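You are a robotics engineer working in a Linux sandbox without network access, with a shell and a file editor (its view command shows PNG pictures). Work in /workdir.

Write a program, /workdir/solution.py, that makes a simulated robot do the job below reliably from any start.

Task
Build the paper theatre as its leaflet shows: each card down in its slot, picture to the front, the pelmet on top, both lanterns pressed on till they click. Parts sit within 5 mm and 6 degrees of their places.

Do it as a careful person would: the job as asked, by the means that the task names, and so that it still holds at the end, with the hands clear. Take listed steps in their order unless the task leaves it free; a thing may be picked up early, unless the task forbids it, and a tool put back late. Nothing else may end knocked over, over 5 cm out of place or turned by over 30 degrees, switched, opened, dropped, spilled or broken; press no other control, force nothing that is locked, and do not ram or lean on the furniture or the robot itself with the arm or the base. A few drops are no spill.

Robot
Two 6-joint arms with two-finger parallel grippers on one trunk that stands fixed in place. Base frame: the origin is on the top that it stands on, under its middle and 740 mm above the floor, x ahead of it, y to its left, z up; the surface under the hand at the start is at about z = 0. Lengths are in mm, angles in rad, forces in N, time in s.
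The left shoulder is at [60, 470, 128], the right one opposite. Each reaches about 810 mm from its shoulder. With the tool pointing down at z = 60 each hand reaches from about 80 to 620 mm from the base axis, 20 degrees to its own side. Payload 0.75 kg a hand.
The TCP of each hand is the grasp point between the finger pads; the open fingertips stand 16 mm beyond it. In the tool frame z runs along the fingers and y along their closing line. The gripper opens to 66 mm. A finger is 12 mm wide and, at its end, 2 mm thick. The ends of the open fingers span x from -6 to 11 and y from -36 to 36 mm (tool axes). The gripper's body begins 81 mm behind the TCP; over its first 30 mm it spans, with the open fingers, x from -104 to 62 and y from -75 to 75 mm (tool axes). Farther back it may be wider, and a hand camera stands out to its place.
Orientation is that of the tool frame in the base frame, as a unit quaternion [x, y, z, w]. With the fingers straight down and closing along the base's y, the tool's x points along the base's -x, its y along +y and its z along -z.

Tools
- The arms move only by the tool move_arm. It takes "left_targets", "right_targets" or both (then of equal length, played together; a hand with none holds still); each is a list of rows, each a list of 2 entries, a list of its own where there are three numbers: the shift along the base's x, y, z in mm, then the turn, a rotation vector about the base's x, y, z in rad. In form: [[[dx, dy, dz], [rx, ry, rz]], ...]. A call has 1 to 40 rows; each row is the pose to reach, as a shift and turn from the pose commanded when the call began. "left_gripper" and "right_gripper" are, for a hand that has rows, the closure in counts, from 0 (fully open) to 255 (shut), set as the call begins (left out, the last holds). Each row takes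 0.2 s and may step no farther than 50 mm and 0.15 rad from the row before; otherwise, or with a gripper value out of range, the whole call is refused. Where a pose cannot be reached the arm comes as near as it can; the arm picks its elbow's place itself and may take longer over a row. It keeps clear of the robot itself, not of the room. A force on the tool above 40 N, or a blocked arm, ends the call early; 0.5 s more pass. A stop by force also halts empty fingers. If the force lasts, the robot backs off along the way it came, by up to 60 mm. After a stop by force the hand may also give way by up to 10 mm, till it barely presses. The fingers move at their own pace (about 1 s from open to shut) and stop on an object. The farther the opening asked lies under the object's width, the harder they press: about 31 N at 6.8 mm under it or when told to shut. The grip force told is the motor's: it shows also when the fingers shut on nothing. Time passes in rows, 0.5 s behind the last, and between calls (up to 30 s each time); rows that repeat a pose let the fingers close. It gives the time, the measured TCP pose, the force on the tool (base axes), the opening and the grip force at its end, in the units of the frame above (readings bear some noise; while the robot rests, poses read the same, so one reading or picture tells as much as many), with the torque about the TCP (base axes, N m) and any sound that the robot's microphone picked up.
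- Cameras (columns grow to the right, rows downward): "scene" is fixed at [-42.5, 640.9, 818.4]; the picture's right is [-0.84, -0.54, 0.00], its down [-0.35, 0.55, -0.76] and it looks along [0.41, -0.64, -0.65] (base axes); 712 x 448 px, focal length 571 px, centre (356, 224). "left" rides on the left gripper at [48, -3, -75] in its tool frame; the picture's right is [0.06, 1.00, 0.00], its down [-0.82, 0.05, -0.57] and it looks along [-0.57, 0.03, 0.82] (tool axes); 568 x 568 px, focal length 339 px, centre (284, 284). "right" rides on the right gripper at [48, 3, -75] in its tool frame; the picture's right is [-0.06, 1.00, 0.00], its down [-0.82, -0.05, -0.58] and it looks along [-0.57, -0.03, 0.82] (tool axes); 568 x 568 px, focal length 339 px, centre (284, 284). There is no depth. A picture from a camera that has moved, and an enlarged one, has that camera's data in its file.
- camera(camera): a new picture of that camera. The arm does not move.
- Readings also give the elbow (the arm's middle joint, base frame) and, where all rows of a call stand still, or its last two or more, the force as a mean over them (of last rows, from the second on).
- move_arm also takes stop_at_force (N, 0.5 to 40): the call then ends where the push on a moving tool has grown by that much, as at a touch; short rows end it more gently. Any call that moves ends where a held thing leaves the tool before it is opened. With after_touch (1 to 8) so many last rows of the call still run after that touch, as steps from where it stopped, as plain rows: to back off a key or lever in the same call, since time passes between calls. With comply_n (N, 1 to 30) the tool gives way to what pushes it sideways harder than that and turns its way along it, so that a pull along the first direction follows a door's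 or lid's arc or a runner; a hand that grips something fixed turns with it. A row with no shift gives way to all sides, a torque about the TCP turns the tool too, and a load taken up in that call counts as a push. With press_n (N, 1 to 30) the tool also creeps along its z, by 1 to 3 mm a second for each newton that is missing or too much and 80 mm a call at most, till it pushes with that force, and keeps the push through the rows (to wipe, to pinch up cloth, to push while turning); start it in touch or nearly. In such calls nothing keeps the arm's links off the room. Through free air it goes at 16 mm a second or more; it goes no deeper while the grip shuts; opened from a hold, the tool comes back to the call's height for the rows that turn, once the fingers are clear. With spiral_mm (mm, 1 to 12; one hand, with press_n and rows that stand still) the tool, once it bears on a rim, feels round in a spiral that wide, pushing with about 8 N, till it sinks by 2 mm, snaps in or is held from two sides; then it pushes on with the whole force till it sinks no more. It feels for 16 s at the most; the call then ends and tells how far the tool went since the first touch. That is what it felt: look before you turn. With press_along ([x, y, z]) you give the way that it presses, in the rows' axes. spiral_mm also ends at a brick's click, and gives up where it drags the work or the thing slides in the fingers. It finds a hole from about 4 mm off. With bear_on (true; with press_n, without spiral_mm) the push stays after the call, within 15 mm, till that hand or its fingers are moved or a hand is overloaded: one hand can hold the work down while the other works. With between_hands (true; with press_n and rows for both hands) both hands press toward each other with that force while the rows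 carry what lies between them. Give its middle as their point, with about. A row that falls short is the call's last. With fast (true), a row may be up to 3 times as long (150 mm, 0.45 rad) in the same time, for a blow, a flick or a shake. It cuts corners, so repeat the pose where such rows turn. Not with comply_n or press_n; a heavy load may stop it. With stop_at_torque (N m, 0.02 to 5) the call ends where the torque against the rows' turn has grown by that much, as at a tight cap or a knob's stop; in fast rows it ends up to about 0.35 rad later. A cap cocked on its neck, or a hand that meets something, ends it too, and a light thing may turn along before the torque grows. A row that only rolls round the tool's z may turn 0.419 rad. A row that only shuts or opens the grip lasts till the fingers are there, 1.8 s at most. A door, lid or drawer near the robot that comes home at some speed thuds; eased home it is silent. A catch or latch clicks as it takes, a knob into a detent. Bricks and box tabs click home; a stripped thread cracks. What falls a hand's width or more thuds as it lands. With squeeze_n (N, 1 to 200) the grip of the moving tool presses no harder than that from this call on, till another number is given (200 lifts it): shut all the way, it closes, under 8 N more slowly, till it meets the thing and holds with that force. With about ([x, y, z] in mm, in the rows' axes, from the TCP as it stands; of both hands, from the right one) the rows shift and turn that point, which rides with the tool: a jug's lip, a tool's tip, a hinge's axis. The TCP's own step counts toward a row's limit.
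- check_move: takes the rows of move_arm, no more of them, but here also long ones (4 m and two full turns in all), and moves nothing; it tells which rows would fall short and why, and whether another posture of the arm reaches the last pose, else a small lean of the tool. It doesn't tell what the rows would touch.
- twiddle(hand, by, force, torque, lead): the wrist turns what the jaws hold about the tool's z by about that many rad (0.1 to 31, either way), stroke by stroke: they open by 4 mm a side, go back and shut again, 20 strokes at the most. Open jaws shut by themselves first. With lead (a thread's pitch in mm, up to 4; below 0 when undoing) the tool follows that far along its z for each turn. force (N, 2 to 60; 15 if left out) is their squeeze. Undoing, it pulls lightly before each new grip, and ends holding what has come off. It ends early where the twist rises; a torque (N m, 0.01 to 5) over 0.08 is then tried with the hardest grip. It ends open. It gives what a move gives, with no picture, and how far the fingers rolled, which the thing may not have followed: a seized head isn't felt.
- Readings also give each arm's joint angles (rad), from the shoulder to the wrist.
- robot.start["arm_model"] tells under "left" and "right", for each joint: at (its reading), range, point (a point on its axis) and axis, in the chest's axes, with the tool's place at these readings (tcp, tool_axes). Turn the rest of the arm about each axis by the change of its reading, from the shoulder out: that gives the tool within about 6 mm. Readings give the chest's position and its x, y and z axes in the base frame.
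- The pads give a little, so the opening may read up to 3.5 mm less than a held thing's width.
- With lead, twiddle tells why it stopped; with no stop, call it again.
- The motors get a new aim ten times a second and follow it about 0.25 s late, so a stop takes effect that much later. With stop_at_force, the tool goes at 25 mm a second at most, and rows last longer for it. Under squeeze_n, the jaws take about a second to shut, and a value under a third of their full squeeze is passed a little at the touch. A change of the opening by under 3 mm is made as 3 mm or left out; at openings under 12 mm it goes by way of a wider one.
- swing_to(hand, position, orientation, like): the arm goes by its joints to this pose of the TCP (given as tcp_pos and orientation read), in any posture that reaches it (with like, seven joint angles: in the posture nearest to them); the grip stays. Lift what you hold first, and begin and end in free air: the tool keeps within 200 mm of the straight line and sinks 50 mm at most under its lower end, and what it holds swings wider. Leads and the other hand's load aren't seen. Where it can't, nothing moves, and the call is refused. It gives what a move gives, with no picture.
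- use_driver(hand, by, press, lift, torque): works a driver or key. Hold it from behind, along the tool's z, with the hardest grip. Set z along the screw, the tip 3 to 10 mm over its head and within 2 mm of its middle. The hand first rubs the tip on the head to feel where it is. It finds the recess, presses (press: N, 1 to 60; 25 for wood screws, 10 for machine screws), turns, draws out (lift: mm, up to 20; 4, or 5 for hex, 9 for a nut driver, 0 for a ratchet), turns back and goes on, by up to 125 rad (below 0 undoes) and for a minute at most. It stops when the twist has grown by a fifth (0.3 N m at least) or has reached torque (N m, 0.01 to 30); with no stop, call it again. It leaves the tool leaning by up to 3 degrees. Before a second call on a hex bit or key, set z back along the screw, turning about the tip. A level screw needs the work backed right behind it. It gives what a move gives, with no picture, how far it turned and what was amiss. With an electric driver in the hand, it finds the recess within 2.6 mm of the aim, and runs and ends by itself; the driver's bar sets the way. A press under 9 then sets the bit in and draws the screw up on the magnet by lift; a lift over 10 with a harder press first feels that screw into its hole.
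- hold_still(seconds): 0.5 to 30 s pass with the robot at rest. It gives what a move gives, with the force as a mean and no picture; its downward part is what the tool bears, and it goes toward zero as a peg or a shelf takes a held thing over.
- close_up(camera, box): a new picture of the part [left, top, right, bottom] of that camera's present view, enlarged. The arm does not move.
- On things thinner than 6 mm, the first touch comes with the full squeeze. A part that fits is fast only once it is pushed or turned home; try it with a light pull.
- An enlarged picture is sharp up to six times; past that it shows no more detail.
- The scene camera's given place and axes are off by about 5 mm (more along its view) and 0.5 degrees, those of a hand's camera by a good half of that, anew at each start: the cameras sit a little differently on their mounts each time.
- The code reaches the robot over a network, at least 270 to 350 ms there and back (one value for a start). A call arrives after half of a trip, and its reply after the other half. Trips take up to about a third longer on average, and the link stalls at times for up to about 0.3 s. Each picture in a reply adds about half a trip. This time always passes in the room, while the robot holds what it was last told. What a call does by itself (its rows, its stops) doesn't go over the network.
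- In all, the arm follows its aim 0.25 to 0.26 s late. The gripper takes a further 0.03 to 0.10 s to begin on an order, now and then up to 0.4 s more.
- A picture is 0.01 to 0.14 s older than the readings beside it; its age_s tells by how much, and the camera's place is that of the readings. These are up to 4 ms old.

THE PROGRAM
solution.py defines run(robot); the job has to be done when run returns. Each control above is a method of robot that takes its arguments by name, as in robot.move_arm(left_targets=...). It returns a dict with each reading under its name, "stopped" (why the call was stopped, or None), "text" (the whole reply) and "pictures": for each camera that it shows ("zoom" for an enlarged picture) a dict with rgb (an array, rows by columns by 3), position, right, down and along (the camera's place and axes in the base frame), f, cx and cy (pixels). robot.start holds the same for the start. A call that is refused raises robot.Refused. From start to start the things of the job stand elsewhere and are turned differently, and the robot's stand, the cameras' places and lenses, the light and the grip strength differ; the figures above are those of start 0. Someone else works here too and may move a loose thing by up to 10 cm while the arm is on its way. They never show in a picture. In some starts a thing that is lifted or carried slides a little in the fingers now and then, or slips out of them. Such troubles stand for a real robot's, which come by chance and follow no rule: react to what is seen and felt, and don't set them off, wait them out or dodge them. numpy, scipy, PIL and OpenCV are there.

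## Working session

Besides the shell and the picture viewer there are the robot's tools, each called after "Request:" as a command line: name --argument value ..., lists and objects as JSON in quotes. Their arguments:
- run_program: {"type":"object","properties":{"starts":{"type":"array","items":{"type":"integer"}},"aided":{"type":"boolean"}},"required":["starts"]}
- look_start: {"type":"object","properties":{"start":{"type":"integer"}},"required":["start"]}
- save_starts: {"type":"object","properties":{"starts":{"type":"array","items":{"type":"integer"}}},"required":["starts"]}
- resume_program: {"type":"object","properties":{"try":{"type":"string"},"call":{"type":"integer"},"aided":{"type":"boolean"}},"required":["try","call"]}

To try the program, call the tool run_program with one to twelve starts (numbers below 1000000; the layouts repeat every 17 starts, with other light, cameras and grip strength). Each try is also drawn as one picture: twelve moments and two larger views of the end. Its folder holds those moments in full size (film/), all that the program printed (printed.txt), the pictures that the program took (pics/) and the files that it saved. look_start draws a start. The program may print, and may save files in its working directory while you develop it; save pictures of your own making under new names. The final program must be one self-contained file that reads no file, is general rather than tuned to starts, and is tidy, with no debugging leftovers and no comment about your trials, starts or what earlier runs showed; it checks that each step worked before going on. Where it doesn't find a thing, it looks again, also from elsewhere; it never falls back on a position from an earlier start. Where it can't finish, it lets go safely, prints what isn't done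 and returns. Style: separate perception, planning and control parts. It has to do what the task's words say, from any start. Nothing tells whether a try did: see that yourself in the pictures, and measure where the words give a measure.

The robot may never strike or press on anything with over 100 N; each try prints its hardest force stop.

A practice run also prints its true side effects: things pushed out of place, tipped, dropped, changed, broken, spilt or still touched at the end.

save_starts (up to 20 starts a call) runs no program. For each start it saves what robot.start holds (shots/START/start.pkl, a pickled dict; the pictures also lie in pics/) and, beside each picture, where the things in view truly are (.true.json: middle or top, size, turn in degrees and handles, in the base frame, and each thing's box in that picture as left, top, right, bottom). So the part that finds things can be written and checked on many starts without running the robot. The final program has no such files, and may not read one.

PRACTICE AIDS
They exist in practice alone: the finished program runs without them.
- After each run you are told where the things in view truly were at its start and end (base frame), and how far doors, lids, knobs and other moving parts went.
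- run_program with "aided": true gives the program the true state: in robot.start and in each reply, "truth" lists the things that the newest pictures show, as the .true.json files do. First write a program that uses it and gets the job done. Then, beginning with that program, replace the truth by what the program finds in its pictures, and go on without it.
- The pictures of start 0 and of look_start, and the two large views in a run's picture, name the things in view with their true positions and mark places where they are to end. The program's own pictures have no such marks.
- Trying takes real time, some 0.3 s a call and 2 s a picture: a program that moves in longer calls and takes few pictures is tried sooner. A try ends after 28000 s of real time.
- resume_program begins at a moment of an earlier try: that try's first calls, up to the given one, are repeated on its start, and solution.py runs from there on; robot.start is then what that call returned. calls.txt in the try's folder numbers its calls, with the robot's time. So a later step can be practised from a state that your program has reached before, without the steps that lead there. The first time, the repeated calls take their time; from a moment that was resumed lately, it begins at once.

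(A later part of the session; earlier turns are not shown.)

```bash
cd /workdir && cat src/e_vision.py src/f_percept.py src/f_percept2.py
```

```text
# ======================================================================================================
# Perception: fitting known outlines to pictures
# ======================================================================================================

BARE_CARD = np.array([1.0, 0.83, 0.6], np.float32)   # the colour of unpainted card; any paint is darker in a channel
DIRECTIONS = 16


class View:
    """A picture and the pose of the camera that took it."""

    def __init__(self, picture, camera, green=False):
        self.rgb = picture['rgb'].astype(np.float32)
        smooth = cv2.GaussianBlur(self.rgb, (0, 0), 0.7) / BARE_CARD
        self.tone = smooth[..., 1].copy() if green else smooth.min(2)
        self.focal, self.centre = picture['f'], np.array([picture['cx'], picture['cy']])
        self.size = np.array(self.tone.shape[::-1])
        self.camera = camera
        self.maps = {}

    def pixels(self, local):
        """Where points of the camera's frame appear."""
        return self.centre + self.focal * local[..., :2] / np.maximum(local[..., 2:], 1.0)

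    def project(self, points):
        return self.pixels(apply(inverse(self.camera), points))

    def point_at(self, pixel, height):
        """The point at this height that a pixel shows."""
        ray = self.camera[:3, :3] @ np.r_[(pixel - self.centre) / self.focal, 1]
        return self.camera[:3, 3] + ray * (height - self.camera[2, 3]) / ray[2]

    def holds(self, pixels, border=4):
        return ((pixels > border) & (pixels < self.size - border)).all(-1)

    def trace(self, edges, relative):
        """The pixels of edges that have this pose in the camera's frame, and the normals toward their bright side."""
        pixels = self.pixels(apply(relative, edges.points))
        along = unit(self.pixels(apply(relative, edges.points + 0.1 * edges.along)) - pixels)
        return pixels, along[:, ::-1] * [-1, 1]

    def edge_maps(self, shrink):
        """For each direction, how much the shrunk picture brightens that way, smeared a little."""
        if shrink not in self.maps:
            tone = cv2.resize(self.tone, None, fx=1 / shrink, fy=1 / shrink, interpolation=cv2.INTER_AREA)
            down, right = np.gradient(tone) / (cv2.dilate(tone, np.ones((5, 5))) + 25)
            self.maps[shrink] = []
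            for angle in np.arange(DIRECTIONS) * 2 * np.pi / DIRECTIONS:
                cos, sin = np.cos(angle), np.sin(angle)
                rise = (right * cos + down * sin - 0.7 * np.abs(down * cos - right * sin) - 0.01) / 0.06
                self.maps[shrink].append(cv2.GaussianBlur(np.clip(rise, 0, 1).astype(np.float32), (0, 0), 1.0))
        return self.maps[shrink]

    def search(self, outlines, reach, shrink=1):
        """Slides each traced outline over the picture. Gives for each its best score and shift."""
        reach = int(np.ceil(reach / shrink))
        side = 2 * reach + 1
        maps = [np.pad(edge_map, side) for edge_map in self.edge_maps(shrink)]
        found = []
        for pixels, normals in outlines:
            inside = self.holds(pixels, (1 - reach) * shrink)
            corners = np.floor(pixels[inside] / shrink).astype(int) + side - reach
            turns = np.round(np.arctan2(*normals[inside].T[::-1]) * DIRECTIONS / (2 * np.pi)).astype(int)
            scores = np.zeros((side, side), np.float32)
            for (column, row), direction in zip(corners, turns % DIRECTIONS):
                scores += maps[direction][row:row + side, column:column + side]
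            row, column = np.unravel_index(scores.argmax(), scores.shape)
            found.append((scores[row, column] / max(len(pixels), 1), (np.array([column, row]) - reach) * shrink))
        return found

    def contrast(self, pixels, normal, offsets):
        """How sharply the colour changes, in whatever way, at these offsets along a normal from each pixel."""
        colour = np.log(cv2.GaussianBlur(self.rgb, (0, 0), 0.6) + 12)
        sideways = normal[::-1] * [1, -1]
        probes = pixels[:, None] + offsets[:, None] * normal - 0.5
        change = sum(sign * cv2.remap(colour, (probes + 0.7 * sign * normal + k * sideways).astype(np.float32), None,
                                      cv2.INTER_CUBIC, borderMode=cv2.BORDER_REPLICATE)
                     for k in (-1.5, 0, 1.5) for sign in (1, -1)) / 3
        strength = np.linalg.norm(change, axis=2) + 2 * change.std(axis=2)
        return strength / (strength.max(1, keepdims=True) + 0.1)

    def snap(self, pixels, normals, floor, radius):
        """How far along each normal the picture's own edge lies, and whether there is one."""
        offsets = np.arange(-2 * radius - 2, 2 * radius + 2.01, 0.25)
        probes = pixels[:, None] + offsets[:, None] * normals[:, None] - 0.5
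        sideways = (normals[:, ::-1] * [1, -1])[:, None]
        profile = sum(cv2.remap(self.tone, (probes + k * sideways).astype(np.float32), None, cv2.INTER_CUBIC,
                                borderMode=cv2.BORDER_REPLICATE) for k in (-1, 0, 1)) / 3
        bright = profile.max(1, keepdims=True)
        profile = np.maximum(profile, floor[:, None] * bright) / (bright + 15)
        rise, offsets = np.maximum(profile[:, 8:] - profile[:, :-8], 0), offsets[4:-4]
        peak = (rise * np.exp(-0.5 * (offsets / radius) ** 2)).argmax(1)
        weight = rise ** 2 * (np.abs(offsets - offsets[peak][:, None]) <= 1.6) + 1e-12
        return (weight * offsets).sum(1) / weight.sum(1), rise[np.arange(len(peak)), peak] > 0.07


@dataclass
class Sight:
    """Edges in a view. `place` maps the unknowns to the edges' pose in the camera's frame."""
    view: View
    edges: Edges
    place: object

    def trace(self, unknowns):
        return self.view.trace(self.edges, self.place(unknowns))

    def pixels(self, unknowns):
        return self.view.pixels(apply(self.place(unknowns), self.edges.points))


@dataclass
class Fit:
    unknowns: np.ndarray
    doubt: np.ndarray    # the covariance of the unknowns
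    shares: list         # for each sight, the share of its points that lie on an edge of the picture


def descend(misses, unknowns, spreads, noise):
    """A few robust Gauss-Newton steps, with a prior about zero."""
    for _ in range(4):
        miss = misses(unknowns)
        slopes = np.array([misses(unknowns + step) - miss for step in np.diag(spreads * 1e-3)]).T * 1e3
        weight = 1 / (noise ** 2 + miss ** 2)
        doubt = np.linalg.inv(slopes.T @ (weight[:, None] * slopes) + np.eye(len(spreads)))
        unknowns = unknowns - spreads * (doubt @ (slopes.T @ (weight * miss) + unknowns / spreads))
    return unknowns, doubt * np.outer(spreads, spreads)


def refine(sights, spreads, unknowns=None, radius=4.0):
    """Draws the edges onto those of the pictures, from about this many pixels away."""
    spreads = np.asarray(spreads, float)
    unknowns = np.zeros(len(spreads)) if unknowns is None else unknowns
    for radius in np.r_[np.geomspace(radius, 1.5, 5), 1.5]:
        targets = []
        for sight in sights:
            pixels, normals = sight.trace(unknowns)
            offsets, strong = sight.view.snap(pixels, normals, sight.edges.floor, radius)
            targets.append((pixels + offsets[:, None] * normals, normals, strong & sight.view.holds(pixels)))

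        def misses(values):
            return [((sight.pixels(values) - pixels) * normals).sum(1)[used]
                    for sight, (pixels, normals, used) in zip(sights, targets)]

        unknowns, doubt = descend(lambda values: np.concatenate(misses(values)), unknowns, spreads, radius / 2.5)
    shares = [(np.abs(miss) < 1.5).sum() / max(sight.view.holds(sight.pixels(unknowns)).sum(), 1)
              for sight, miss in zip(sights, misses(unknowns))]
    return Fit(unknowns, doubt, shares)


def locate(sight, spreads, guesses, reach, shrink=1, tries=1):
    """Searches round each guess of the unknowns, within this many pixels, and refines the most promising."""
    spreads, fits = np.asarray(spreads, float), []
    found = sight.view.search([sight.trace(guess) for guess in guesses], reach, shrink)
    for index in np.argsort([-score for score, _ in found])[:tries]:
        guess = np.asarray(guesses[index], float)
        targets = sight.pixels(guess) + found[index][1]
        step, _ = descend(lambda values: (sight.pixels(guess + values) - targets).ravel(),
                          np.zeros(len(spreads)), spreads, 2.0 * reach)
        fits.append(refine([sight], spreads, guess + step, 2.5 * shrink + 1.5))
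    return max(fits, key=lambda fit: fit.shares[0] * sight.view.holds(sight.pixels(fit.unknowns)).sum())
# ======================================================================================================
# Perception: the arms' true poses, and the things on the table
# ======================================================================================================


def placement(x, y, yaw, height):
    return pose([x, y, height], turn(Z * yaw))


def level(board, height=STAGE_TOP):
    return placement(*board[:2, 3], rotvec_of(board[:3, :3])[2], height)


class Calibration:
    """Where an arm's tool and camera truly are, given the angles that its motors read."""
    SPREADS = np.r_[[0.07] * 6, spread(3, 0.6), spread(1.5, 0.3)]

    def __init__(self, chain, mount):
        self.chain, self.mount = chain, mount
        self.adopt(np.zeros(18))

    def adopt(self, errors):
        self.offsets, self.base, self.flange = errors[:6], twist(errors[6:12]), twist(errors[12:])

    def tool(self, joints):
        return self.base @ self.chain.forward(joints + self.offsets) @ self.flange

    def camera(self, joints):
        return self.tool(joints) @ self.mount

    def joints(self, tool, seed):
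        solved = self.chain.solve(inverse(self.base) @ tool @ inverse(self.flange), seed + self.offsets)
        return None if solved is None else solved - self.offsets

    def learn_mount(self, view, opening):
        """Finds the camera's place on the hand from the outline of the fingers."""
        sight = Sight(view, finger_edges(opening), lambda error: inverse(self.mount @ twist(error)))
        fit = refine([sight], spread([2, 2, 4], 0.3), radius=14)
        if fit.shares[0] > 0.7:
            self.mount = self.mount @ twist(fit.unknowns)
        return fit.shares[0] > 0.7

    def learn_arm(self, sightings, stage):
        """Fits the arm's errors to sightings of the stage. Gives the stage's pose and each sighting's misfit."""
        guess = np.r_[stage[:2, 3], rotvec_of(stage[:3, :3])[2]]
        weights = [np.linalg.cholesky(np.linalg.inv(0.1 * doubt + np.diag(spread(0.15, 0.03) ** 2))).T
                   for _, _, doubt in sightings]

        def misfits(values):
            self.adopt(values[3:] * self.SPREADS)
            board = placement(*(guess + values[:3] * [100, 100, 1]), STAGE_TOP)
            return board, np.array([weight @ gap(np.eye(4), inverse(board @ camera) @ self.camera(joints))
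                                    for (joints, camera, _), weight in zip(sightings, weights)])

        best = least_squares(lambda values: np.r_[misfits(values)[1].ravel(), values], np.zeros(21), ftol=1e-4).x
        board, misfit = misfits(best)
        return board, np.linalg.norm(misfit, axis=1)


def visible(view, edges, where, solids):
    """Those edges of a thing at this pose that no solid hides from the camera."""
    return edges[edges.moved(where).seen_from(view.camera[:3, 3], solids)]


def sight_of(view, edges, where):
    """A sight whose unknowns shift and turn the thing in its own frame."""
    relative = inverse(view.camera) @ where
    return Sight(view, edges, lambda change: relative @ twist(change))


def pixels_per_mm(view, where):
    return view.focal / np.linalg.norm(where[:3, 3] - view.camera[:3, 3])


def planar_guesses(spacing, count, yaw_deg, heights=(0,)):
    steps = spacing * (np.arange(count) - (count - 1) / 2)
    return [np.array([x, y, z, 0, 0, yaw]) for x in steps for y in steps for z in heights
            for yaw in np.radians(3 * np.arange(-(yaw_deg // 3), yaw_deg // 3 + 1))]


def discover_stage(view, near):
    """The stage's rough pose, searched for widely by a camera whose own pose is only roughly known."""
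    sight = sight_of(view, SLOT_RIMS[::2], near)
    fit = locate(sight, spread([200, 200, 15], [4, 4, 30]), planar_guesses(110, 5, 30, (-12, 12)),
                 70 * pixels_per_mm(view, near), shrink=2, tries=6)
    in_view = view.holds(sight.pixels(fit.unknowns)).mean()
    return near @ twist(fit.unknowns) if fit.shares[0] * in_view > 0.6 else None


def sight_stage(view, stage, solids):
    """The camera's pose in the frame of the bare stage, with its covariance, or None."""
    sight = Sight(view, visible(view, SLOT_RIMS, stage, solids),
                  lambda error: inverse(view.camera @ twist(error)) @ stage)
    guesses = [np.r_[0, 0, depth, 0, 0, roll] for depth in (-12, 0, 12) for roll in np.radians(np.arange(-9, 9.1, 1.5))]
    fit = locate(sight, spread(12, 4), guesses, 70, tries=2)
    if fit.shares[0] * view.holds(sight.pixels(fit.unknowns)).sum() < 0.6 * len(SLOT_RIMS):
        return None
    return inverse(sight.place(fit.unknowns)), fit.doubt


def stage_edges(view, stage, slots):
    """The free slots, and the rim of the top: it is brighter than the stage's sides and darker than the table."""
    eye, rim = apply(inverse(stage), view.camera[:3, 3]), STAGE.rim
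    facing = ((eye - rim.points) * np.cross(Z, rim.along)).sum(1) > 0
    edges = Edges(rim.points, rim.along * np.where(facing, 1, -1)[:, None], np.where(facing, 0.7, 0))
    for card, slot in slots:
        edges += slot_rim(card, *slot)
    return edges


def stage_in_view(view, near, slots, solids, reach):
    edges = visible(view, stage_edges(view, near, slots), near, solids)
    return edges[view.holds(view.project(apply(near, edges.points)), -reach * pixels_per_mm(view, near))]


def find_stage(view, near, slots, solids, reach=5):
    """The pose of the stage, with these slots free, as this camera has it, or None."""
    edges = stage_in_view(view, near, slots, solids, reach)
    if len(edges) < 30:
        return None
    found, share = find_board(view, edges, near, reach, min(reach // 2, 21))
    note('  stage', gap(near, found) * [1, 1, 1, 57, 57, 57], share, len(edges))
    return found if share > 0.45 else None


def confirm_stage(view, near, slots, solids):
    """The same, where the other camera has just seen the stage and only the arms' errors are left to find."""
    edges = stage_in_view(view, near, slots, solids, 0)
    if len(edges) < 10:
        return near
    fit = refine([sight_of(view, edges, near)], spread([1.0, 0.6, 0.5], 0.1), radius=5)
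    note('  own', fit.unknowns * [1, 1, 1, 57, 57, 57], fit.shares[0], len(edges))
    return near @ twist(fit.unknowns)


def rack_edges(number):
    edges = RACK.rim
    for card, rack, slot, _ in CARD_STEPS:
        if rack == number:
            edges += card.edges[::4].moved(pose([*slot, 0]))
    return edges


def find_board(view, edges, near, reach, yaw_deg):
    """The pose of a level board that lies within this reach of where it is expected, and the share of it seen."""
    count = int(np.ceil(reach / 55))
    fit = locate(sight_of(view, edges, near), spread([reach, reach, 0.7], [0.15, 0.15, yaw_deg + 1]),
                 planar_guesses(110, count, yaw_deg), min(reach, 70) * pixels_per_mm(view, near),
                 shrink=1 if count == 1 else 2, tries=count ** 2)
    found = near @ twist(fit.unknowns)
    return found, fit.shares[0] * view.holds(view.project(apply(found, edges.points))).mean()


def find_standing(view, card, near, solids, reach=6):
    """The pose of a card that stands in a slot, where it may lean, and the share of it seen; None where it is hidden."""
    edges = visible(view, card.edges, near, solids)
    if len(edges) < 25:
        return near, None
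    guesses = [np.r_[0, 0, 0, 0, lean, 0] for lean in np.radians(np.arange(-3, 3.1, 0.5))]
    fit = locate(sight_of(view, edges, near), spread([0.5, 1, 1], [0.7, 2, 0.7]), guesses, reach * pixels_per_mm(view, near))
    return near @ twist(fit.unknowns), fit.shares[0]


def find_held(view, card, tool, hold, solids):
    """The pose of a card in the tool's frame, and the share of it seen. It can slide and swing between the fingers."""
    pinch = apply(inverse(hold), FINGERTIP)
    relative = inverse(view.camera) @ tool @ hold

    def slid(change):
        return pose(pinch + [0, change[0], change[1]], turn(X * change[2])) @ pose(-pinch)

    edges = visible(view, card.edges, tool @ hold, solids)
    if len(edges) < 25:
        return hold, 0.0
    guesses = [np.array([0, 0, swing]) for swing in np.radians(np.arange(-20, 20.1, 2))]
    fit = locate(Sight(view, edges, lambda change: relative @ slid(change)), [8, 8, 0.2], guesses,
                 14 * pixels_per_mm(view, tool @ hold), shrink=2, tries=2)
    return hold @ slid(fit.unknowns), fit.shares[0]


def edge_on_lines(card, eye):
    """The points of a card that make its lines in a view from nearly within its plane."""
    rays = (card.border - eye)[:, 1:]
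    middle = unit(rays.mean(0))
    sectors = np.round(np.arctan2(rays @ (middle[::-1] * [1, -1]), rays @ middle) / 0.008)
    order = np.lexsort((np.linalg.norm(rays, axis=1), sectors))
    first = np.flatnonzero(np.diff(sectors[order], prepend=-np.inf))
    near, far = card.border[order[first]], card.border[order[np.r_[first[1:], 0] - 1]]
    face = X * card.thickness / 2 * np.sign(eye[0])
    return np.r_[near + face, near - face, (far + face)[:len(far) * (abs(eye[0]) > card.thickness / 2)]]


def find_plane(view, card, tool, hold, solids):
    """The card's pose in the tool's frame, with its plane as the hand's own camera sees it, edge on."""
    pinch, where = apply(inverse(hold), FINGERTIP), tool @ hold
    points = edge_on_lines(card, apply(inverse(where), view.camera[:3, 3]))
    pixels = view.project(apply(where, points))
    seen = view.holds(pixels, 12) & ~np.any([solid.hides(view.camera[:3, 3], apply(where, points), 0.3) for solid in solids], axis=0)
    points, pixels = points[seen], pixels[seen]
    across = view.project(apply(where, points + X)) - pixels
    normal, offsets = unit(across.mean(0)), np.arange(-16, 16.01, 0.125)
    contrast = view.contrast(pixels, normal, offsets)
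    levers = np.c_[np.ones(len(points)), points[:, 2] - pinch[2], pinch[1] - points[:, 1]] * (across @ normal)[:, None]
    spreads, best = np.array([0.8, 0.012, 0.012]), np.zeros(3)
    for width in (2.5, 0.4):
        trials = best + box(*[np.linspace(-width, width, 21)] * 3) * spreads
        columns = np.clip(np.round((trials @ levers.T - offsets[0]) * 8).astype(int), 0, len(offsets) - 1)
        scores = contrast[np.arange(len(points)), columns].mean(1)
        chosen = np.argmax(scores - 0.004 * ((trials / spreads) ** 2).sum(1))
        best = trials[chosen]
    note('  plane', best * [1, 57.3, 57.3], scores[chosen], len(points))
    return hold @ pose(pinch + X * best[0], turn([0, best[1], best[2]])) @ pose(-pinch), scores[chosen]
def ramp(values, start, end):
    return np.clip((values - start) / (end - start), 0, 1)


class LanternView:
    """How much each pixel of a view looks like a lantern's yellow body, and like its black cap, from -1 to 1."""

    def __init__(self, view):
        self.view, self.scale = view, int(np.ceil(1000 / view.focal))
        enlarged = cv2.resize(cv2.GaussianBlur(view.rgb, (0, 0), 0.5), None, fx=self.scale, fy=self.scale)
        red, green, blue = (enlarged.transpose(2, 0, 1) + 3) / float(np.percentile(view.rgb[..., 0], 90))
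        yellow = np.minimum.reduce([ramp(blue / green, 0.56, 0.34), ramp(np.abs(green / red - 0.8), 0.24, 0.14),
                                    ramp(green - blue, 0.1, 0.22)])
        self.vivid = (yellow > 0.5) & (green - blue > 0.3)    # the boards' shaded sides are a duller yellow
        self.looks = [2 * yellow - 1, 2 * ramp(red, 0.55, 0.3) - 1]

    def spots(self):
        """The middles of the yellow patches."""
        _, _, stats, middles = cv2.connectedComponentsWithStats(self.vivid.astype(np.uint8))
        return (middles[1:][stats[1:, cv2.CC_STAT_AREA] > 12 * self.scale ** 2] + 0.5) / self.scale

    def cover(self, where):
        """For the body and the cap of a lantern at this pose: the sum of the looks that it covers, and its area."""
        relative = inverse(self.view.camera) @ where
        outlines = [self.scale * self.view.pixels(apply(relative, points)).clip(-100, 700)
                    for points in [LANTERN.body] + LANTERN.cap]
        low = np.floor(np.vstack(outlines).min(0)) - 2
        size = (np.vstack(outlines).max(0) + 3 - low).astype(int)
        masks = np.zeros((2, size[1], size[0]), np.uint8)
        for index in (0, 1, 2) if inverse(relative)[2, 3] > LANTERN.body[:, 2].max() else (1, 2, 0):
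            hull = cv2.convexHull(np.round((outlines[index] - low - 0.5) * 16).astype(np.int32))
            for layer, mask in enumerate(masks):
                cv2.fillConvexPoly(mask, hull, int(layer == min(index, 1)), cv2.LINE_8, 4)
        seen = [cv2.warpAffine(looks, np.c_[np.eye(2), -low], size) for looks in self.looks]
        return (masks * seen).sum((1, 2), float) / self.scale ** 2, masks.sum((1, 2)) / self.scale ** 2


def climb(score, steps):
    """The values near zero that score best."""
    simplex = np.r_[np.zeros((1, len(steps))), np.diag(steps)]
    options = {'initial_simplex': simplex, 'xatol': 0.02, 'fatol': np.inf, 'maxfev': 300}
    return minimize(lambda values: -score(values), simplex[0], method='Nelder-Mead', options=options).x


def resting(x, y, floor, heading=None):
    """The pose of a lantern with the middle of its body here: standing, or lying with its cap this way."""
    if heading is None:
        return pose([x, y, floor])
    return placement(x, y, heading, floor + LANTERN.thickness / 2) @ pose(-X * 7, turn(Y * np.pi / 2))


def fit_resting(looks, x, y, floor):
    """The pose of a lantern that rests near here, and how well it explains the picture."""
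    def lying(heading):
        return lambda change: resting(x + change[0], y + change[1], floor, heading + change[2] / 10)

    def gain(where):
        return looks.cover(where)[0].sum()

    guesses = sorted(map(lying, np.arange(12) * np.pi / 6), key=lambda guess: -gain(guess(np.zeros(3))))
    poses = [guess(climb(lambda change: gain(guess(change)), [2, 2, 2])) for guess in guesses[:2]]
    change = climb(lambda change: gain(resting(x + change[0], y + change[1], floor)), [2, 2])
    best = max(poses + [resting(x + change[0], y + change[1], floor)], key=gain)
    gains, areas = looks.cover(best)
    return best, ((gains + 0.1 * areas.sum()) / (areas + 0.1 * areas.sum())).min()


def find_lanterns(view, floor_at, near, reach):
    """The poses of the lanterns that rest within this reach of a point, the clearest first."""
    looks, found = LanternView(view), []
    for spot, floor in itertools.product(looks.spots(), (STAGE_TOP, RACK_TOP, 0.0)):
        point = view.point_at(spot, floor + 7)
        if floor_at(point) == floor and np.linalg.norm((point - near)[:2]) < reach:
            found.append(fit_resting(looks, *point[:2], floor))
            note('  lantern', apply(found[-1][0], Z * 7), found[-1][0][:3, 2], found[-1][1])
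    poses = []
    for where, share in sorted(found, key=lambda entry: -entry[1]):
        if share > 0.3 and all(np.linalg.norm(where[:3, 3] - other[:3, 3]) > 15 for other in poses):
            poses.append(where)
    return poses


def find_held_lantern(views, tool, hold):
    """The pose of a lantern in the tool's frame, and how well it explains the views."""
    looks, pinch = [LanternView(view) for view in views], pose(apply(inverse(hold), FINGERTIP) + Z * 4)

    def slid(change):
        return hold @ pinch @ pose(change[:3], turn(X * change[3] / 10)) @ inverse(pinch)

    def gain(change):
        covered = [each.cover(tool @ slid(change))[0][0] / pixels_per_mm(each.view, tool @ hold) ** 2 for each in looks]
        return sum(covered) - 0.3 * change @ change

    change = climb(gain, [1, 1.5, 1.5, 1])
    change += climb(lambda more: gain(change + more), [0.4] * 4)
    gains, areas = looks[0].cover(tool @ slid(change))
    return slid(change), gains[0] / areas[0]


def find_peg(view, near):
    """How far a peg stands from where it is expected, across the line of sight."""
    right = unit(np.cross(apply(inverse(near), view.camera[:3, 3]), -Z)) * PEG_RADIUS
    sides = Edges.of([[right + Z, right + Z * 7], [Z * 7 - right, Z - right]], 0.5)
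    fit = refine([sight_of(view, sides, near)], spread([0.7, 0.7, 0.01], 0.001), radius=pixels_per_mm(view, near))
    note('  peg', fit.unknowns[:2], fit.shares[0])
    return near[:3, :3] @ fit.unknowns[:3] * (fit.shares[0] > 0.6)
```

```bash
cd /workdir && cat src/g_plan.py src/h_control.py
```

```text
# ======================================================================================================
# Planning: where things are, how to take them and where to look from
# ======================================================================================================

ARM_SIGN = {'left': 1, 'right': -1}
FULL_OPENING = 66.0
HOVER = 4.0             # between a part and its place, before it goes in
HEADROOM = 20.0         # between a travelling hand and the tallest thing
ELBOW_ROOM = 555.0      # how far to either side an elbow may go, for the sake of the walls
TRUNK = Solid.round(np.r_[ring(40, 0), ring(40, 900)][::4])
TABLE = Solid.round(box([-500, 1000], [-1000, 1000], [-50, 0]))
WALLS = [Solid.round(box([-500, 1000], [sign * 640, sign * 700], [0, 900])) for sign in (1, -1)]
ARM_BASES = [Solid.round(np.vstack(rings)[::4] + [60, sign * 470, 0]) for sign in (1, -1)
             for rings in ((ring(105, 0), ring(105, 10), ring(62, 82)), (ring(50, 82), ring(50, 160)))]
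FIXTURES = [TRUNK, TABLE] + WALLS + ARM_BASES


class Trouble(Exception):
    """A step could not be done."""


@dataclass(eq=False)
class Thing:
    """A board on the table, or a part and the board that it stands on."""
    kind: object
    local: np.ndarray
    board: object = None

    @property
    def pose(self):
        return self.local if self.board is None else self.board.pose @ self.local

    @property
    def solid(self):
        return self.kind.solid.moved(self.pose)


class World:
    def __init__(self):
        self.stage, self.cards, self.pelmet, self.things, self.surveyed = None, [], None, [], False

    def floor_at(self, point):
        """The height of the board, or of the table, that lies under a point."""
        boards = [thing for thing in self.things if isinstance(thing.kind, Board)]
        return max([0.0] + [board.kind.height for board in boards if board.solid.distance(np.r_[point[:2], 8][None], 1) < 0])

    def solids(self, *without):
        return [thing.solid for thing in self.things if thing not in without]

    def obstacles(self, *without):
        return FIXTURES + self.solids(*without)

    def free_slots(self):
        return [(card.kind, step[3]) for card, step in zip(self.cards, CARD_STEPS) if card.board is not self.stage]

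    def ceiling(self):
        tallest = max(card.height for card, *_ in CARD_STEPS) + STAGE_TOP
        return max([tallest] + [solid.corners[:, 2].max() for solid in self.solids()]) + HEADROOM


def clearance(points, solids, limit=25.0):
    return min(solid.distance(points, limit) for solid in solids)


def between(start, end, step):
    """Poses along the straight way, without the first."""
    way = gap(start, end)
    count = max(1, int(np.ceil(max(np.linalg.norm(way[:3]), 300 * np.linalg.norm(way[3:])) / step)))
    return [nudged(start, way * i / count) for i in range(1, count + 1)]


def swept(skin, poses, step=15.0):
    along = poses[:1] + [at for start, end in zip(poses, poses[1:]) for at in between(start, end, step)]
    return np.vstack([apply(at, skin) for at in along])


def raised(tool, ceiling):
    """The tool's pose, straight up from this one, at which the whole hand is over the ceiling."""
    return shifted(tool, Z * max(0.0, ceiling - apply(tool, FINGERTIP)[2] + 10))


def elbow_span(calibration, joints):
    return abs(calibration.chain.walk(joints)[1][2, 1])


def posture(calibration, tool):
    """The joint angles for a tool pose, or None. The elbow is up and bent, the wrist bent and off the waist's axis."""
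    wrist = apply(tool, [0, 0, -200]) - calibration.chain.points[0]
    waist = np.arctan2(wrist[1], wrist[0])
    roll = (waist - np.arctan2(-tool[1, 0], -tool[0, 0]) + np.pi) % (2 * np.pi) - np.pi
    mirror = np.sign(calibration.chain.axes[0, 2])
    joints = calibration.joints(tool, np.array([mirror * waist, 0, 1.6, 0, 1.4, mirror * np.clip(roll, -2.8, 2.8)]))
    if joints is None or joints[2] < 0.55 or joints[4] < 0.3 or abs(joints[3]) > 1.6 or np.hypot(*wrist[:2]) < 70:
        return None
    limits = calibration.chain.limits
    within = (joints > limits[:, 0] + 0.12).all() and (joints < limits[:, 1] - 0.12).all()
    return joints if within and elbow_span(calibration, joints) < ELBOW_ROOM else None


def arm_points(calibration, joints):
    """A sparse cloud over the hand and along the arm's links."""
    _, places, _ = calibration.chain.walk(joints)
    links = np.r_[np.linspace(places[1], places[2], 5), np.linspace(places[2], places[4], 8)]
    return np.r_[links, apply(calibration.tool(joints), hand_skin(FULL_OPENING)[::12])]


def apart(points, others):
    return cdist(points, others).min(initial=np.inf) > 65


def straight(calibration, joints, tools, step):
    """The joint angles that take the tool through these poses in straight lines."""
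    path = []
    for start, end in zip([calibration.tool(joints)] + tools, tools):
        for tool in between(start, end, step):
            joints = calibration.joints(tool, joints)
            if joints is None:
                raise Trouble('an arm cannot reach that far')
            path.append(joints)
    return path


def route(world, calibration, start, goal):
    """The joint angles that take an empty hand from one posture to another, over everything where it has to."""
    obstacles, skin = world.obstacles(), hand_skin(FULL_OPENING)
    ends = [calibration.tool(start), calibration.tool(goal)]
    room = min([25] + [clearance(apply(tool, skin), obstacles, 35) - 8 for tool in ends])
    span = max(ELBOW_ROOM, elbow_span(calibration, start)) + 8
    ceilings = [0] * world.surveyed + [world.ceiling() + extra for extra in (0, 30, 70)]
    for by_hub, ceiling in itertools.product((False, True), ceilings):
        try:
            up, down = [[joints] + straight(calibration, joints, [raised(tool, ceiling)], 40)
                        for joints, tool in zip((start, goal), ends)]
        except Trouble:
            continue
        halfway = (up[-1] + down[-1]) / 2
        stops = [up[-1]] + [np.r_[min(halfway[0], 0.9), -0.1, 1.6, 0, 1.6, halfway[5]]] * by_hub + [down[-1]]
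        across = [joints for first, last in zip(stops, stops[1:])
                  for joints in np.linspace(first, last, int(np.abs(first - last).max() / 0.11) + 3)]
        path = up + across + down[::-1]
        if (clearance(swept(skin, [calibration.tool(joints) for joints in across], 30), obstacles) >= max(room, 12)
                and max(elbow_span(calibration, joints) for joints in path) < span):
            return [joints for before, joints in zip(path, path[1:]) if np.abs(joints - before).max() > 1e-4] or [goal]
    raise Trouble('an arm has no clear way')


def looking(calibration, target, azimuth_deg, elevation_deg, distance, lift_deg=0.0, roll_deg=0.0):
    """The tool pose whose camera sees the target from the front, or from this far round to the left of it."""
    azimuth, elevation, lift, roll = np.radians([azimuth_deg, elevation_deg, lift_deg, roll_deg])
    along = np.array([np.cos(azimuth) * np.cos(elevation), -np.sin(azimuth) * np.cos(elevation), -np.sin(elevation)])
    right = unit(np.cross(Z, along))
    rotation = np.c_[right, np.cross(along, right), along] @ turn(Z * roll) @ turn(-X * lift)
    return pose(target - along * distance, rotation) @ inverse(calibration.mount)


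def free_posture(world, calibration, tool):
    """The joint angles for a pose at which the hand and arm are well clear of everything, or None."""
    hand = apply(tool, hand_skin(FULL_OPENING))
    lowest = 60 if world.surveyed else world.ceiling()
    if hand[:, 0].min() < -70 or hand[:, 2].min() < lowest or clearance(hand, world.obstacles(), 35) < 35:
        return None
    joints = posture(calibration, tool)
    if joints is None or abs(joints[5]) > 2.4 or posture(calibration, raised(tool, world.ceiling())) is None:
        return None
    return joints if TRUNK.distance(arm_points(calibration, joints)[:13], 60) >= 60 else None


def vantages(world, calibration, edges, solids, avoid=np.zeros((0, 3)), elevations=(22, 34, 48),
             azimuths=range(-70, 71, 14)):
    """Postures from which these edges are seen well, the best first. The arm keeps clear of the points to avoid."""
    target, ranked = (edges.points.min(0) + edges.points.max(0)) / 2, []
    for azimuth, elevation, distance in itertools.product(azimuths, elevations, (190, 240, 300, 370, 450)):
        eye = (looking(calibration, target, azimuth, elevation, distance) @ calibration.mount)[:3, 3]
        merit = edges.seen_from(eye, solids + [TRUNK]).mean() - (azimuth / 90) ** 2 - distance / 1500 - elevation / 250
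        ranked += [(merit - abs(roll) / 1500, azimuth, elevation, distance, roll) for roll in (0, -55, 55)]
    for _, azimuth, elevation, distance, roll in sorted(ranked, reverse=True):
        tool = looking(calibration, target, azimuth, elevation, distance, 8, roll)
        eye = (tool @ calibration.mount)[:3, 3]
        if edges.seen_from(eye, finger_solids(tool, FULL_OPENING)).mean() < 0.85:
            continue
        joints = free_posture(world, calibration, tool)
        if joints is not None and apart(arm_points(calibration, joints), avoid):
            yield joints


def survey_postures(world, calibration, sign, stage):
    """Postures that see the stage from near by, each as unlike the earlier ones as may be."""
    options = []
    for azimuth, elevation, roll in itertools.product((20, 45, 65, 80, 95, 110), (33, 43, 55, 70), (0, -40, 40)):
        tools = (looking(calibration, stage[:3, 3], sign * azimuth, elevation, distance, 10, roll)
                 for distance in (260, 300, 340, 390, 440))
        postures = (free_posture(world, calibration, tool) for tool in tools)
        options += itertools.islice((joints for joints in postures if joints is not None), 1)
    chosen = [np.mean(options, axis=0)]
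    while options:
        novelty = cdist(options, chosen).min(1)
        chosen.append(options.pop(novelty.argmax() if len(chosen) > 1 else novelty.argmin()))
        yield chosen[-1]


def pinching(point, sign, tilt):
    """The tool's pose in a card's frame, with the fingertips at this point. The hand leans toward its own side."""
    rotation = turn(-X * sign * tilt) @ np.c_[sign * Y, sign * X, -Z]
    return pose(point, rotation) @ pose(-FINGERTIP)


@dataclass
class Transfer:
    """How a part goes from where it stands to its place."""
    side: str
    hold: np.ndarray     # the part's pose in the tool's frame
    start: np.ndarray    # the part's pose as it is taken
    height: float = 0.0          # of the part's frame while it is carried
    taking: np.ndarray = None    # clouds of where the arm passes as it takes the part, and as it places it
    placing: np.ndarray = None

    def tool(self, where):
        return where @ inverse(self.hold)

    def aloft(self, where):
        return self.tool(shifted(where, Z * (self.height - where[2, 3])))


def access(world, calibration, tool, part, most=6.0):
    """How much room the hand has as it comes straight down to a pose, less a toll for a stretched or twisted arm,
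    and the arm's postures there and above. None if it is out of reach."""
    path, postures = [tool, raised(tool, world.ceiling())], []
    for at in path:
        postures.append(posture(calibration, at))
        if postures[-1] is None:
            return None
    room = clearance(swept(hand_skin(part.kind.opening), path), world.obstacles(part), most)
    return room - 4 * max(0.0, 1.0 - min(joints[2] for joints in postures)) - 0.2 * abs(postures[0][5]), postures


def plan_transfer(world, calibrations, part, goal):
    """The arm, grip, tilt and carrying height that leave the most room."""
    kind, ranked = part.kind, []
    for (side, calibration), (rank, point), tilt in itertools.product(calibrations.items(), enumerate(kind.grips), kind.tilts):
        grip = pinching(point, ARM_SIGN[side], tilt)
        placing = access(world, calibration, goal @ grip, part)
        for start in (part.pose @ pose(rotation=turn(Z * yaw)) for yaw in kind.yaws if placing):
            taking = access(world, calibration, start @ grip, part)
            if taking:
                merit = min(taking[0], placing[0]) + 0.1 * taking[0] - 3.6 * tilt - 0.3 * rank
                ranked.append((merit, Transfer(side, inverse(grip), start), taking[1], placing[1]))
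    tallest = max(thing.solid.corners[:, 2].max() for thing in world.things if world.stage in (thing, thing.board))
    for _, transfer, taking, placing in sorted(ranked, key=lambda entry: -entry[0]):
        calibration = calibrations[transfer.side]
        load = np.r_[hand_skin(kind.opening)[::3], apply(transfer.hold, kind.skin)]
        for transfer.height in np.arange(tallest + TAB_DEPTH + 22, world.ceiling() + 45, 10):
            way = [transfer.aloft(transfer.start), transfer.aloft(goal)]
            if clearance(swept(load, way), world.obstacles(part)) >= 18:
                break
        aloft = [posture(calibration, tool) for tool in way]
        if all(joints is not None for joints in aloft):
            transfer.taking = np.vstack([arm_points(calibration, joints) for joints in taking + aloft[:1]])
            transfer.placing = np.vstack([arm_points(calibration, joints) for joints in placing + aloft[1:]])
            return transfer
    raise Trouble(f'neither arm can take the {kind.name} to its place')


def upright(where):
    return where[2, 2] > 0.9


def clearings(world, part, room):
    """Spots on the table before the stage that have this much room."""
    spots = [apply(world.stage.pose, [x, y, -STAGE_TOP]) for x in (-125, -165) for y in (-40, -100, 0, 60, 150)]
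    others = [solid for solid in world.obstacles(part) if solid is not TABLE]
    return [spot for spot in spots if clearance(np.array([spot + 10 * Z]), others, room) >= room]


def lying_grip(lean_deg, flip):
    """The tool's pose in the frame of a lying lantern, with the hand leaning toward its cap."""
    rotation = turn(Y * np.radians(lean_deg)) @ np.c_[flip * Z, -flip * Y, X]
    return pose(Z * 7 + 3.5 * rotation[:, 2], rotation) @ pose(-FINGERTIP)


def plan_righting(world, calibrations, part):
    """How to take a lying lantern and the pose to set it down in: steep enough to fall on its base, or else
    lying again, where the hand can lean toward its cap."""
    obstacles = world.obstacles(part)

    def ease(side, tool):
        """Above zero where the hand can come down to this pose."""
        if clearance(apply(tool, BODY_SKIN), obstacles) < 10:
            return -1.0
        reached = access(world, calibrations[side], shifted(tool, Z * 3), part, 3)
        return reached[0] - 0.3 / reached[1][0][4] if reached else -1.0

    sides = sorted(calibrations, key=lambda side: -ARM_SIGN[side] * part.pose[1, 3])
    grips = [(lean, side, lying_grip(lean, flip)) for side in sides for lean in (45, 35, 25, 15, 0, -15, -30) for flip in (1, -1)]
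    grips = [(lean, side, grip) for lean, side, grip in grips if ease(side, part.pose @ grip) > 0]
    ways = [(min(lean + tilt, 90), side, grip) for lean, side, grip in grips for tilt in (50, 40) if lean + tilt > 62]
    ways += [(0, side, grip) for lean, side, grip in sorted(grips, key=lambda entry: abs(entry[0]))]
    for rise, side, grip in ways:
        ranked = []
        for spot, heading in itertools.product(clearings(world, part, 40)[:3], LANTERN.yaws):
            goal = resting(*spot[:2], 0.0, heading) @ pose(Z * 7, turn(-Y * np.radians(rise))) @ pose(-Z * 7)
            goal = shifted(goal, -Z * apply(goal, LANTERN.body)[:, 2].min())
            tools = [goal @ grip] if rise else [goal @ grip, goal @ lying_grip(35, -1)]
            ranked.append((min(ease(side, tool) for tool in tools), goal))
        merit, goal = max(ranked, key=lambda entry: entry[0], default=(0, None))
        if merit > 0:
            return Transfer(side, inverse(grip), part.pose), goal
    raise Trouble('a lantern lies out of reach')
# ======================================================================================================
# Control: the arms, their grippers and their cameras
# ======================================================================================================

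PLAY = np.array([0.002, 0.017, 0.007, 0.002, 0.003, 0.002])   # how far friction lets each joint trail its aim
ROW_SHIFT, ROW_TURN, MOST_ROWS = 48.0, 0.14, 40
SINKING_DRAG = 8.0    # N: the most that friction alone shows of upward force while a hand sinks


class Link:
    """The robot, its latest readings and the clicks that it has heard."""

    def __init__(self, robot):
        self.robot, self.readings, self.clicks = robot, robot.start, 0

    def call(self, name, **arguments):
        try:
            reply = getattr(self.robot, name)(**arguments)
        except self.robot.Refused as refusal:
            raise Trouble(f'the robot refused a call: {refusal}') from refusal
        if 'left_tcp_pos' in reply:
            self.readings = reply
        self.clicks += any(sound in str(reply.get('heard')) for sound in ('click', 'snap'))
        note('HEARD', reply['heard']) if reply.get('heard') else None
        return reply


def camera_pose(picture):
    axes = np.c_[picture['right'], picture['down'], picture['along']]
    return pose(picture['position'], Rotation.from_matrix(axes).as_matrix())


class Arm:
    """One arm. Its poses are true ones: it makes up for its calibration and for the friction in its joints."""

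    def __init__(self, link, side):
        start = link.robot.start
        self.link, self.side = link, side
        self.chain = Chain(start['arm_model'][side], pose(start['chest position']))
        self.lens = View(start['pictures'][side], None)
        self.told_mount = inverse(self.told_tool()) @ camera_pose(start['pictures'][side])
        self.calibration = Calibration(self.chain, self.told_mount)
        self.aim = self.joints
        self.sag = np.zeros(6)

    def read(self, name):
        return np.array(self.link.readings[f'{self.side}_{name}'])

    def told_tool(self):
        return pose(self.read('tcp_pos'), Rotation.from_quat(self.read('orientation')).as_matrix())

    def joints_for(self, told_tool):
        angles = self.read('joint angles')[self.chain.moving]
        solved = self.chain.solve(told_tool, angles)
        return angles if solved is None else solved

    @property
    def joints(self):
        return self.joints_for(self.told_tool())

    @property
    def tool(self):
        return self.calibration.tool(self.joints)

    @property
    def opening(self):
        return float(self.read('gripper_width'))

    def look(self, points=None, green=False):
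        """A new view, enlarged to these points if any are given, and the joint angles that it was taken at."""
        if points is None:
            picture = self.link.call('camera', camera=self.side)['pictures'][self.side]
        else:
            pixels = self.lens.pixels(apply(inverse(self.calibration.camera(self.joints)), points))
            half = np.clip(np.ptp(pixels, axis=0).max() / 2, self.lens.size[0] / 10, self.lens.size[0] / 2)
            middle = np.clip((pixels.min(0) + pixels.max(0)) / 2, half, self.lens.size - half)
            corners = [int(value) for value in np.r_[middle - half, middle + half]]
            picture = self.link.call('close_up', camera=self.side, box=corners)['pictures']['zoom']
        joints = self.joints_for(camera_pose(picture) @ inverse(self.told_mount))
        return View(picture, self.calibration.camera(joints), green), joints

    def rows_between(self, start, end):
        """Joint aims from one to the other, no farther apart than rows may be."""
        for count in itertools.count(1):
            aims = np.linspace(start, end, count + 1)
            tools = [self.chain.forward(aim) for aim in aims]
            steps = np.array([gap(*pair) for pair in zip(tools, tools[1:])]).reshape(-1, 2, 3)
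            if (np.linalg.norm(steps, axis=2) < [ROW_SHIFT, ROW_TURN]).all():
                return list(aims[1:])

    def send(self, aims, **options):
        """Commands these joint aims, in as many calls as it takes."""
        rows = [row for start, end in zip([self.aim] + aims, aims) for row in self.rows_between(start, end)]
        for first in range(0, len(rows), MOST_ROWS):
            origin, batch = self.chain.forward(self.aim), rows[first:first + MOST_ROWS]
            targets = [gap(origin, self.chain.forward(row)).reshape(2, 3).tolist() for row in batch]
            reply = self.link.call('move_arm', **{f'{self.side}_targets': targets}, **options)
            self.aim = self.joints if reply['stopped'] else batch[-1]
            if reply['stopped']:
                break
        return reply

    def closure(self, opening):
        if opening is None:
            return {}
        return {f'{self.side}_gripper': int(np.clip(round(255 * (1 - opening / FULL_OPENING)), 0, 255))}

    def grip(self, opening, rows=2, **options):
        self.send([self.aim] * rows, **self.closure(opening), **options)

    def drive(self, path, free=True, rest=1, **options):
        """Takes the joints through these angles, leading each by its play. In free air it learns how they sag."""
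        joints, aims = self.joints, []
        lead = np.clip((self.aim - joints - self.sag) / PLAY, -1, 1)
        for goal in path:
            before, lead = lead, np.where(np.abs(goal - joints) > 0.0005, np.sign(goal - joints), lead)
            if not aims and np.abs((lead - before) * PLAY).max() > 0.01:
                aims.append(joints + self.sag + lead * PLAY)
            aims.append(goal + self.sag + lead * PLAY)
            joints = goal
        reply = self.send(aims + aims[-1:] * rest, **options)
        if reply['stopped']:
            raise Trouble(f'the {self.side} arm was {reply["stopped"]}')
        if free:
            self.sag = self.sag + 0.7 * np.where(np.abs(lead) == 1, joints - self.joints, 0)

    def follow(self, tools, step=40.0, **options):
        """Moves the tool through these poses in straight lines."""
        self.drive(straight(self.calibration, self.joints, tools, step), **options)

    def nudge(self, point, shift, rotvec=(0, 0, 0)):
        """Shifts a point that rides with the tool. The wrist follows turns only coarsely, so none is added unasked."""
        command, jacobian = self.chain.jacobian(self.aim)
        at = self.calibration.tool(self.aim) @ pose(point)
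        slopes = np.array([gap(at, self.calibration.tool(self.aim + step) @ pose(point))[:3]
                           for step in 1e-3 * np.linalg.inv(jacobian).T]).T * 1e3
        change = np.r_[np.linalg.solve(slopes[:, :3], shift - slopes[:, 3:] @ rotvec), rotvec]
        aim = self.chain.solve(nudged(command, change), self.aim)
        if aim is None:
            raise Trouble(f'the {self.side} arm cannot reach that far')
        rows = list(np.linspace(self.aim, aim, int(np.linalg.norm(shift) / 2.5) + 2)[1:])
        return self.send(rows + [aim])

    def miss(self, tool, point):
        """The shift and turn that would bring the tool, at a point that rides with it, to this pose."""
        return gap(self.tool @ pose(point), tool @ pose(point))

    def sidle(self, shift, across):
        """Makes good a shift along one direction by way of the waist, which moves most finely."""
        tangent = unit(np.cross(Z, self.tool[:3, 3] - self.chain.points[0]))
        step = np.clip(shift / (tangent @ across), -4, 4)
        self.nudge(FINGERTIP, tangent * (step + 0.3 * np.sign(step)))

    def trim(self, tool, point, across, leeway=(0.02, 0.02, 0.02)):
        """Comes down close to a pose, turned as that within the leeway, and sets it right along one direction."""
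        self.follow([shifted(tool, Z * 3)], step=12)
        for _ in range(10):
            miss = self.miss(tool, point)
            note('    trim', miss * [1, 1, 1, 57, 57, 57])
            turns = np.abs(miss[3:]) / leeway
            if turns.max() > 1 or miss[2] < -3.5:
                self.nudge(point, miss[:3] * [0.8, 0.8, 0.6 * (miss[2] < -1.5)], miss[3:] * (turns > 0.6))
            elif abs(miss[:3] @ across) > 0.6:
                self.sidle(miss[:3] @ across, across)
            else:
                break

    def bears(self):
        return self.read('contact_force')[2] > SINKING_DRAG

    def lower(self, point, target, slack=1.0, steer=0.0):
        """Lowers a point that rides with the tool to a target, or till it bears on something. Gives what is left."""
        now, lag = apply(self.tool, point), 0.0
        stride = max(3.0, 0.01 * np.linalg.norm(now[:2] - self.chain.points[0, :2]))
        for _ in range(int((now[2] - target[2]) / stride) + 8):
            if now[2] < target[2] + 0.8 or lag > 1.5 * slack * stride:
                break
            step = min(stride, now[2] - target[2] + 1)
            stopped = self.nudge(point, np.r_[steer * (target - now)[:2], -step])['stopped']
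            before, now = now, apply(self.tool, point)
            lag = np.inf if stopped else max(0.0, lag + step + now[2] - before[2]) * self.bears()
            note('    lower', now - target, lag, self.read('contact_force'))
        return now[2] - target[2]

    def press(self, point, target, force):
        """Presses a point that rides with the tool down toward a target, till this force or a click."""
        clicks = self.link.clicks
        for _ in range(22):
            miss = target - apply(self.tool, point)
            if self.link.clicks > clicks or self.read('contact_force')[2] > SINKING_DRAG + force or miss[2] > 0:
                break
            if self.nudge(point, np.r_[miss[:2] - np.clip(miss[:2], -0.4, 0.4), -1.3])['stopped']:
                break
            note('    press', apply(self.tool, point) - target, self.opening, self.read('contact_force'))
```

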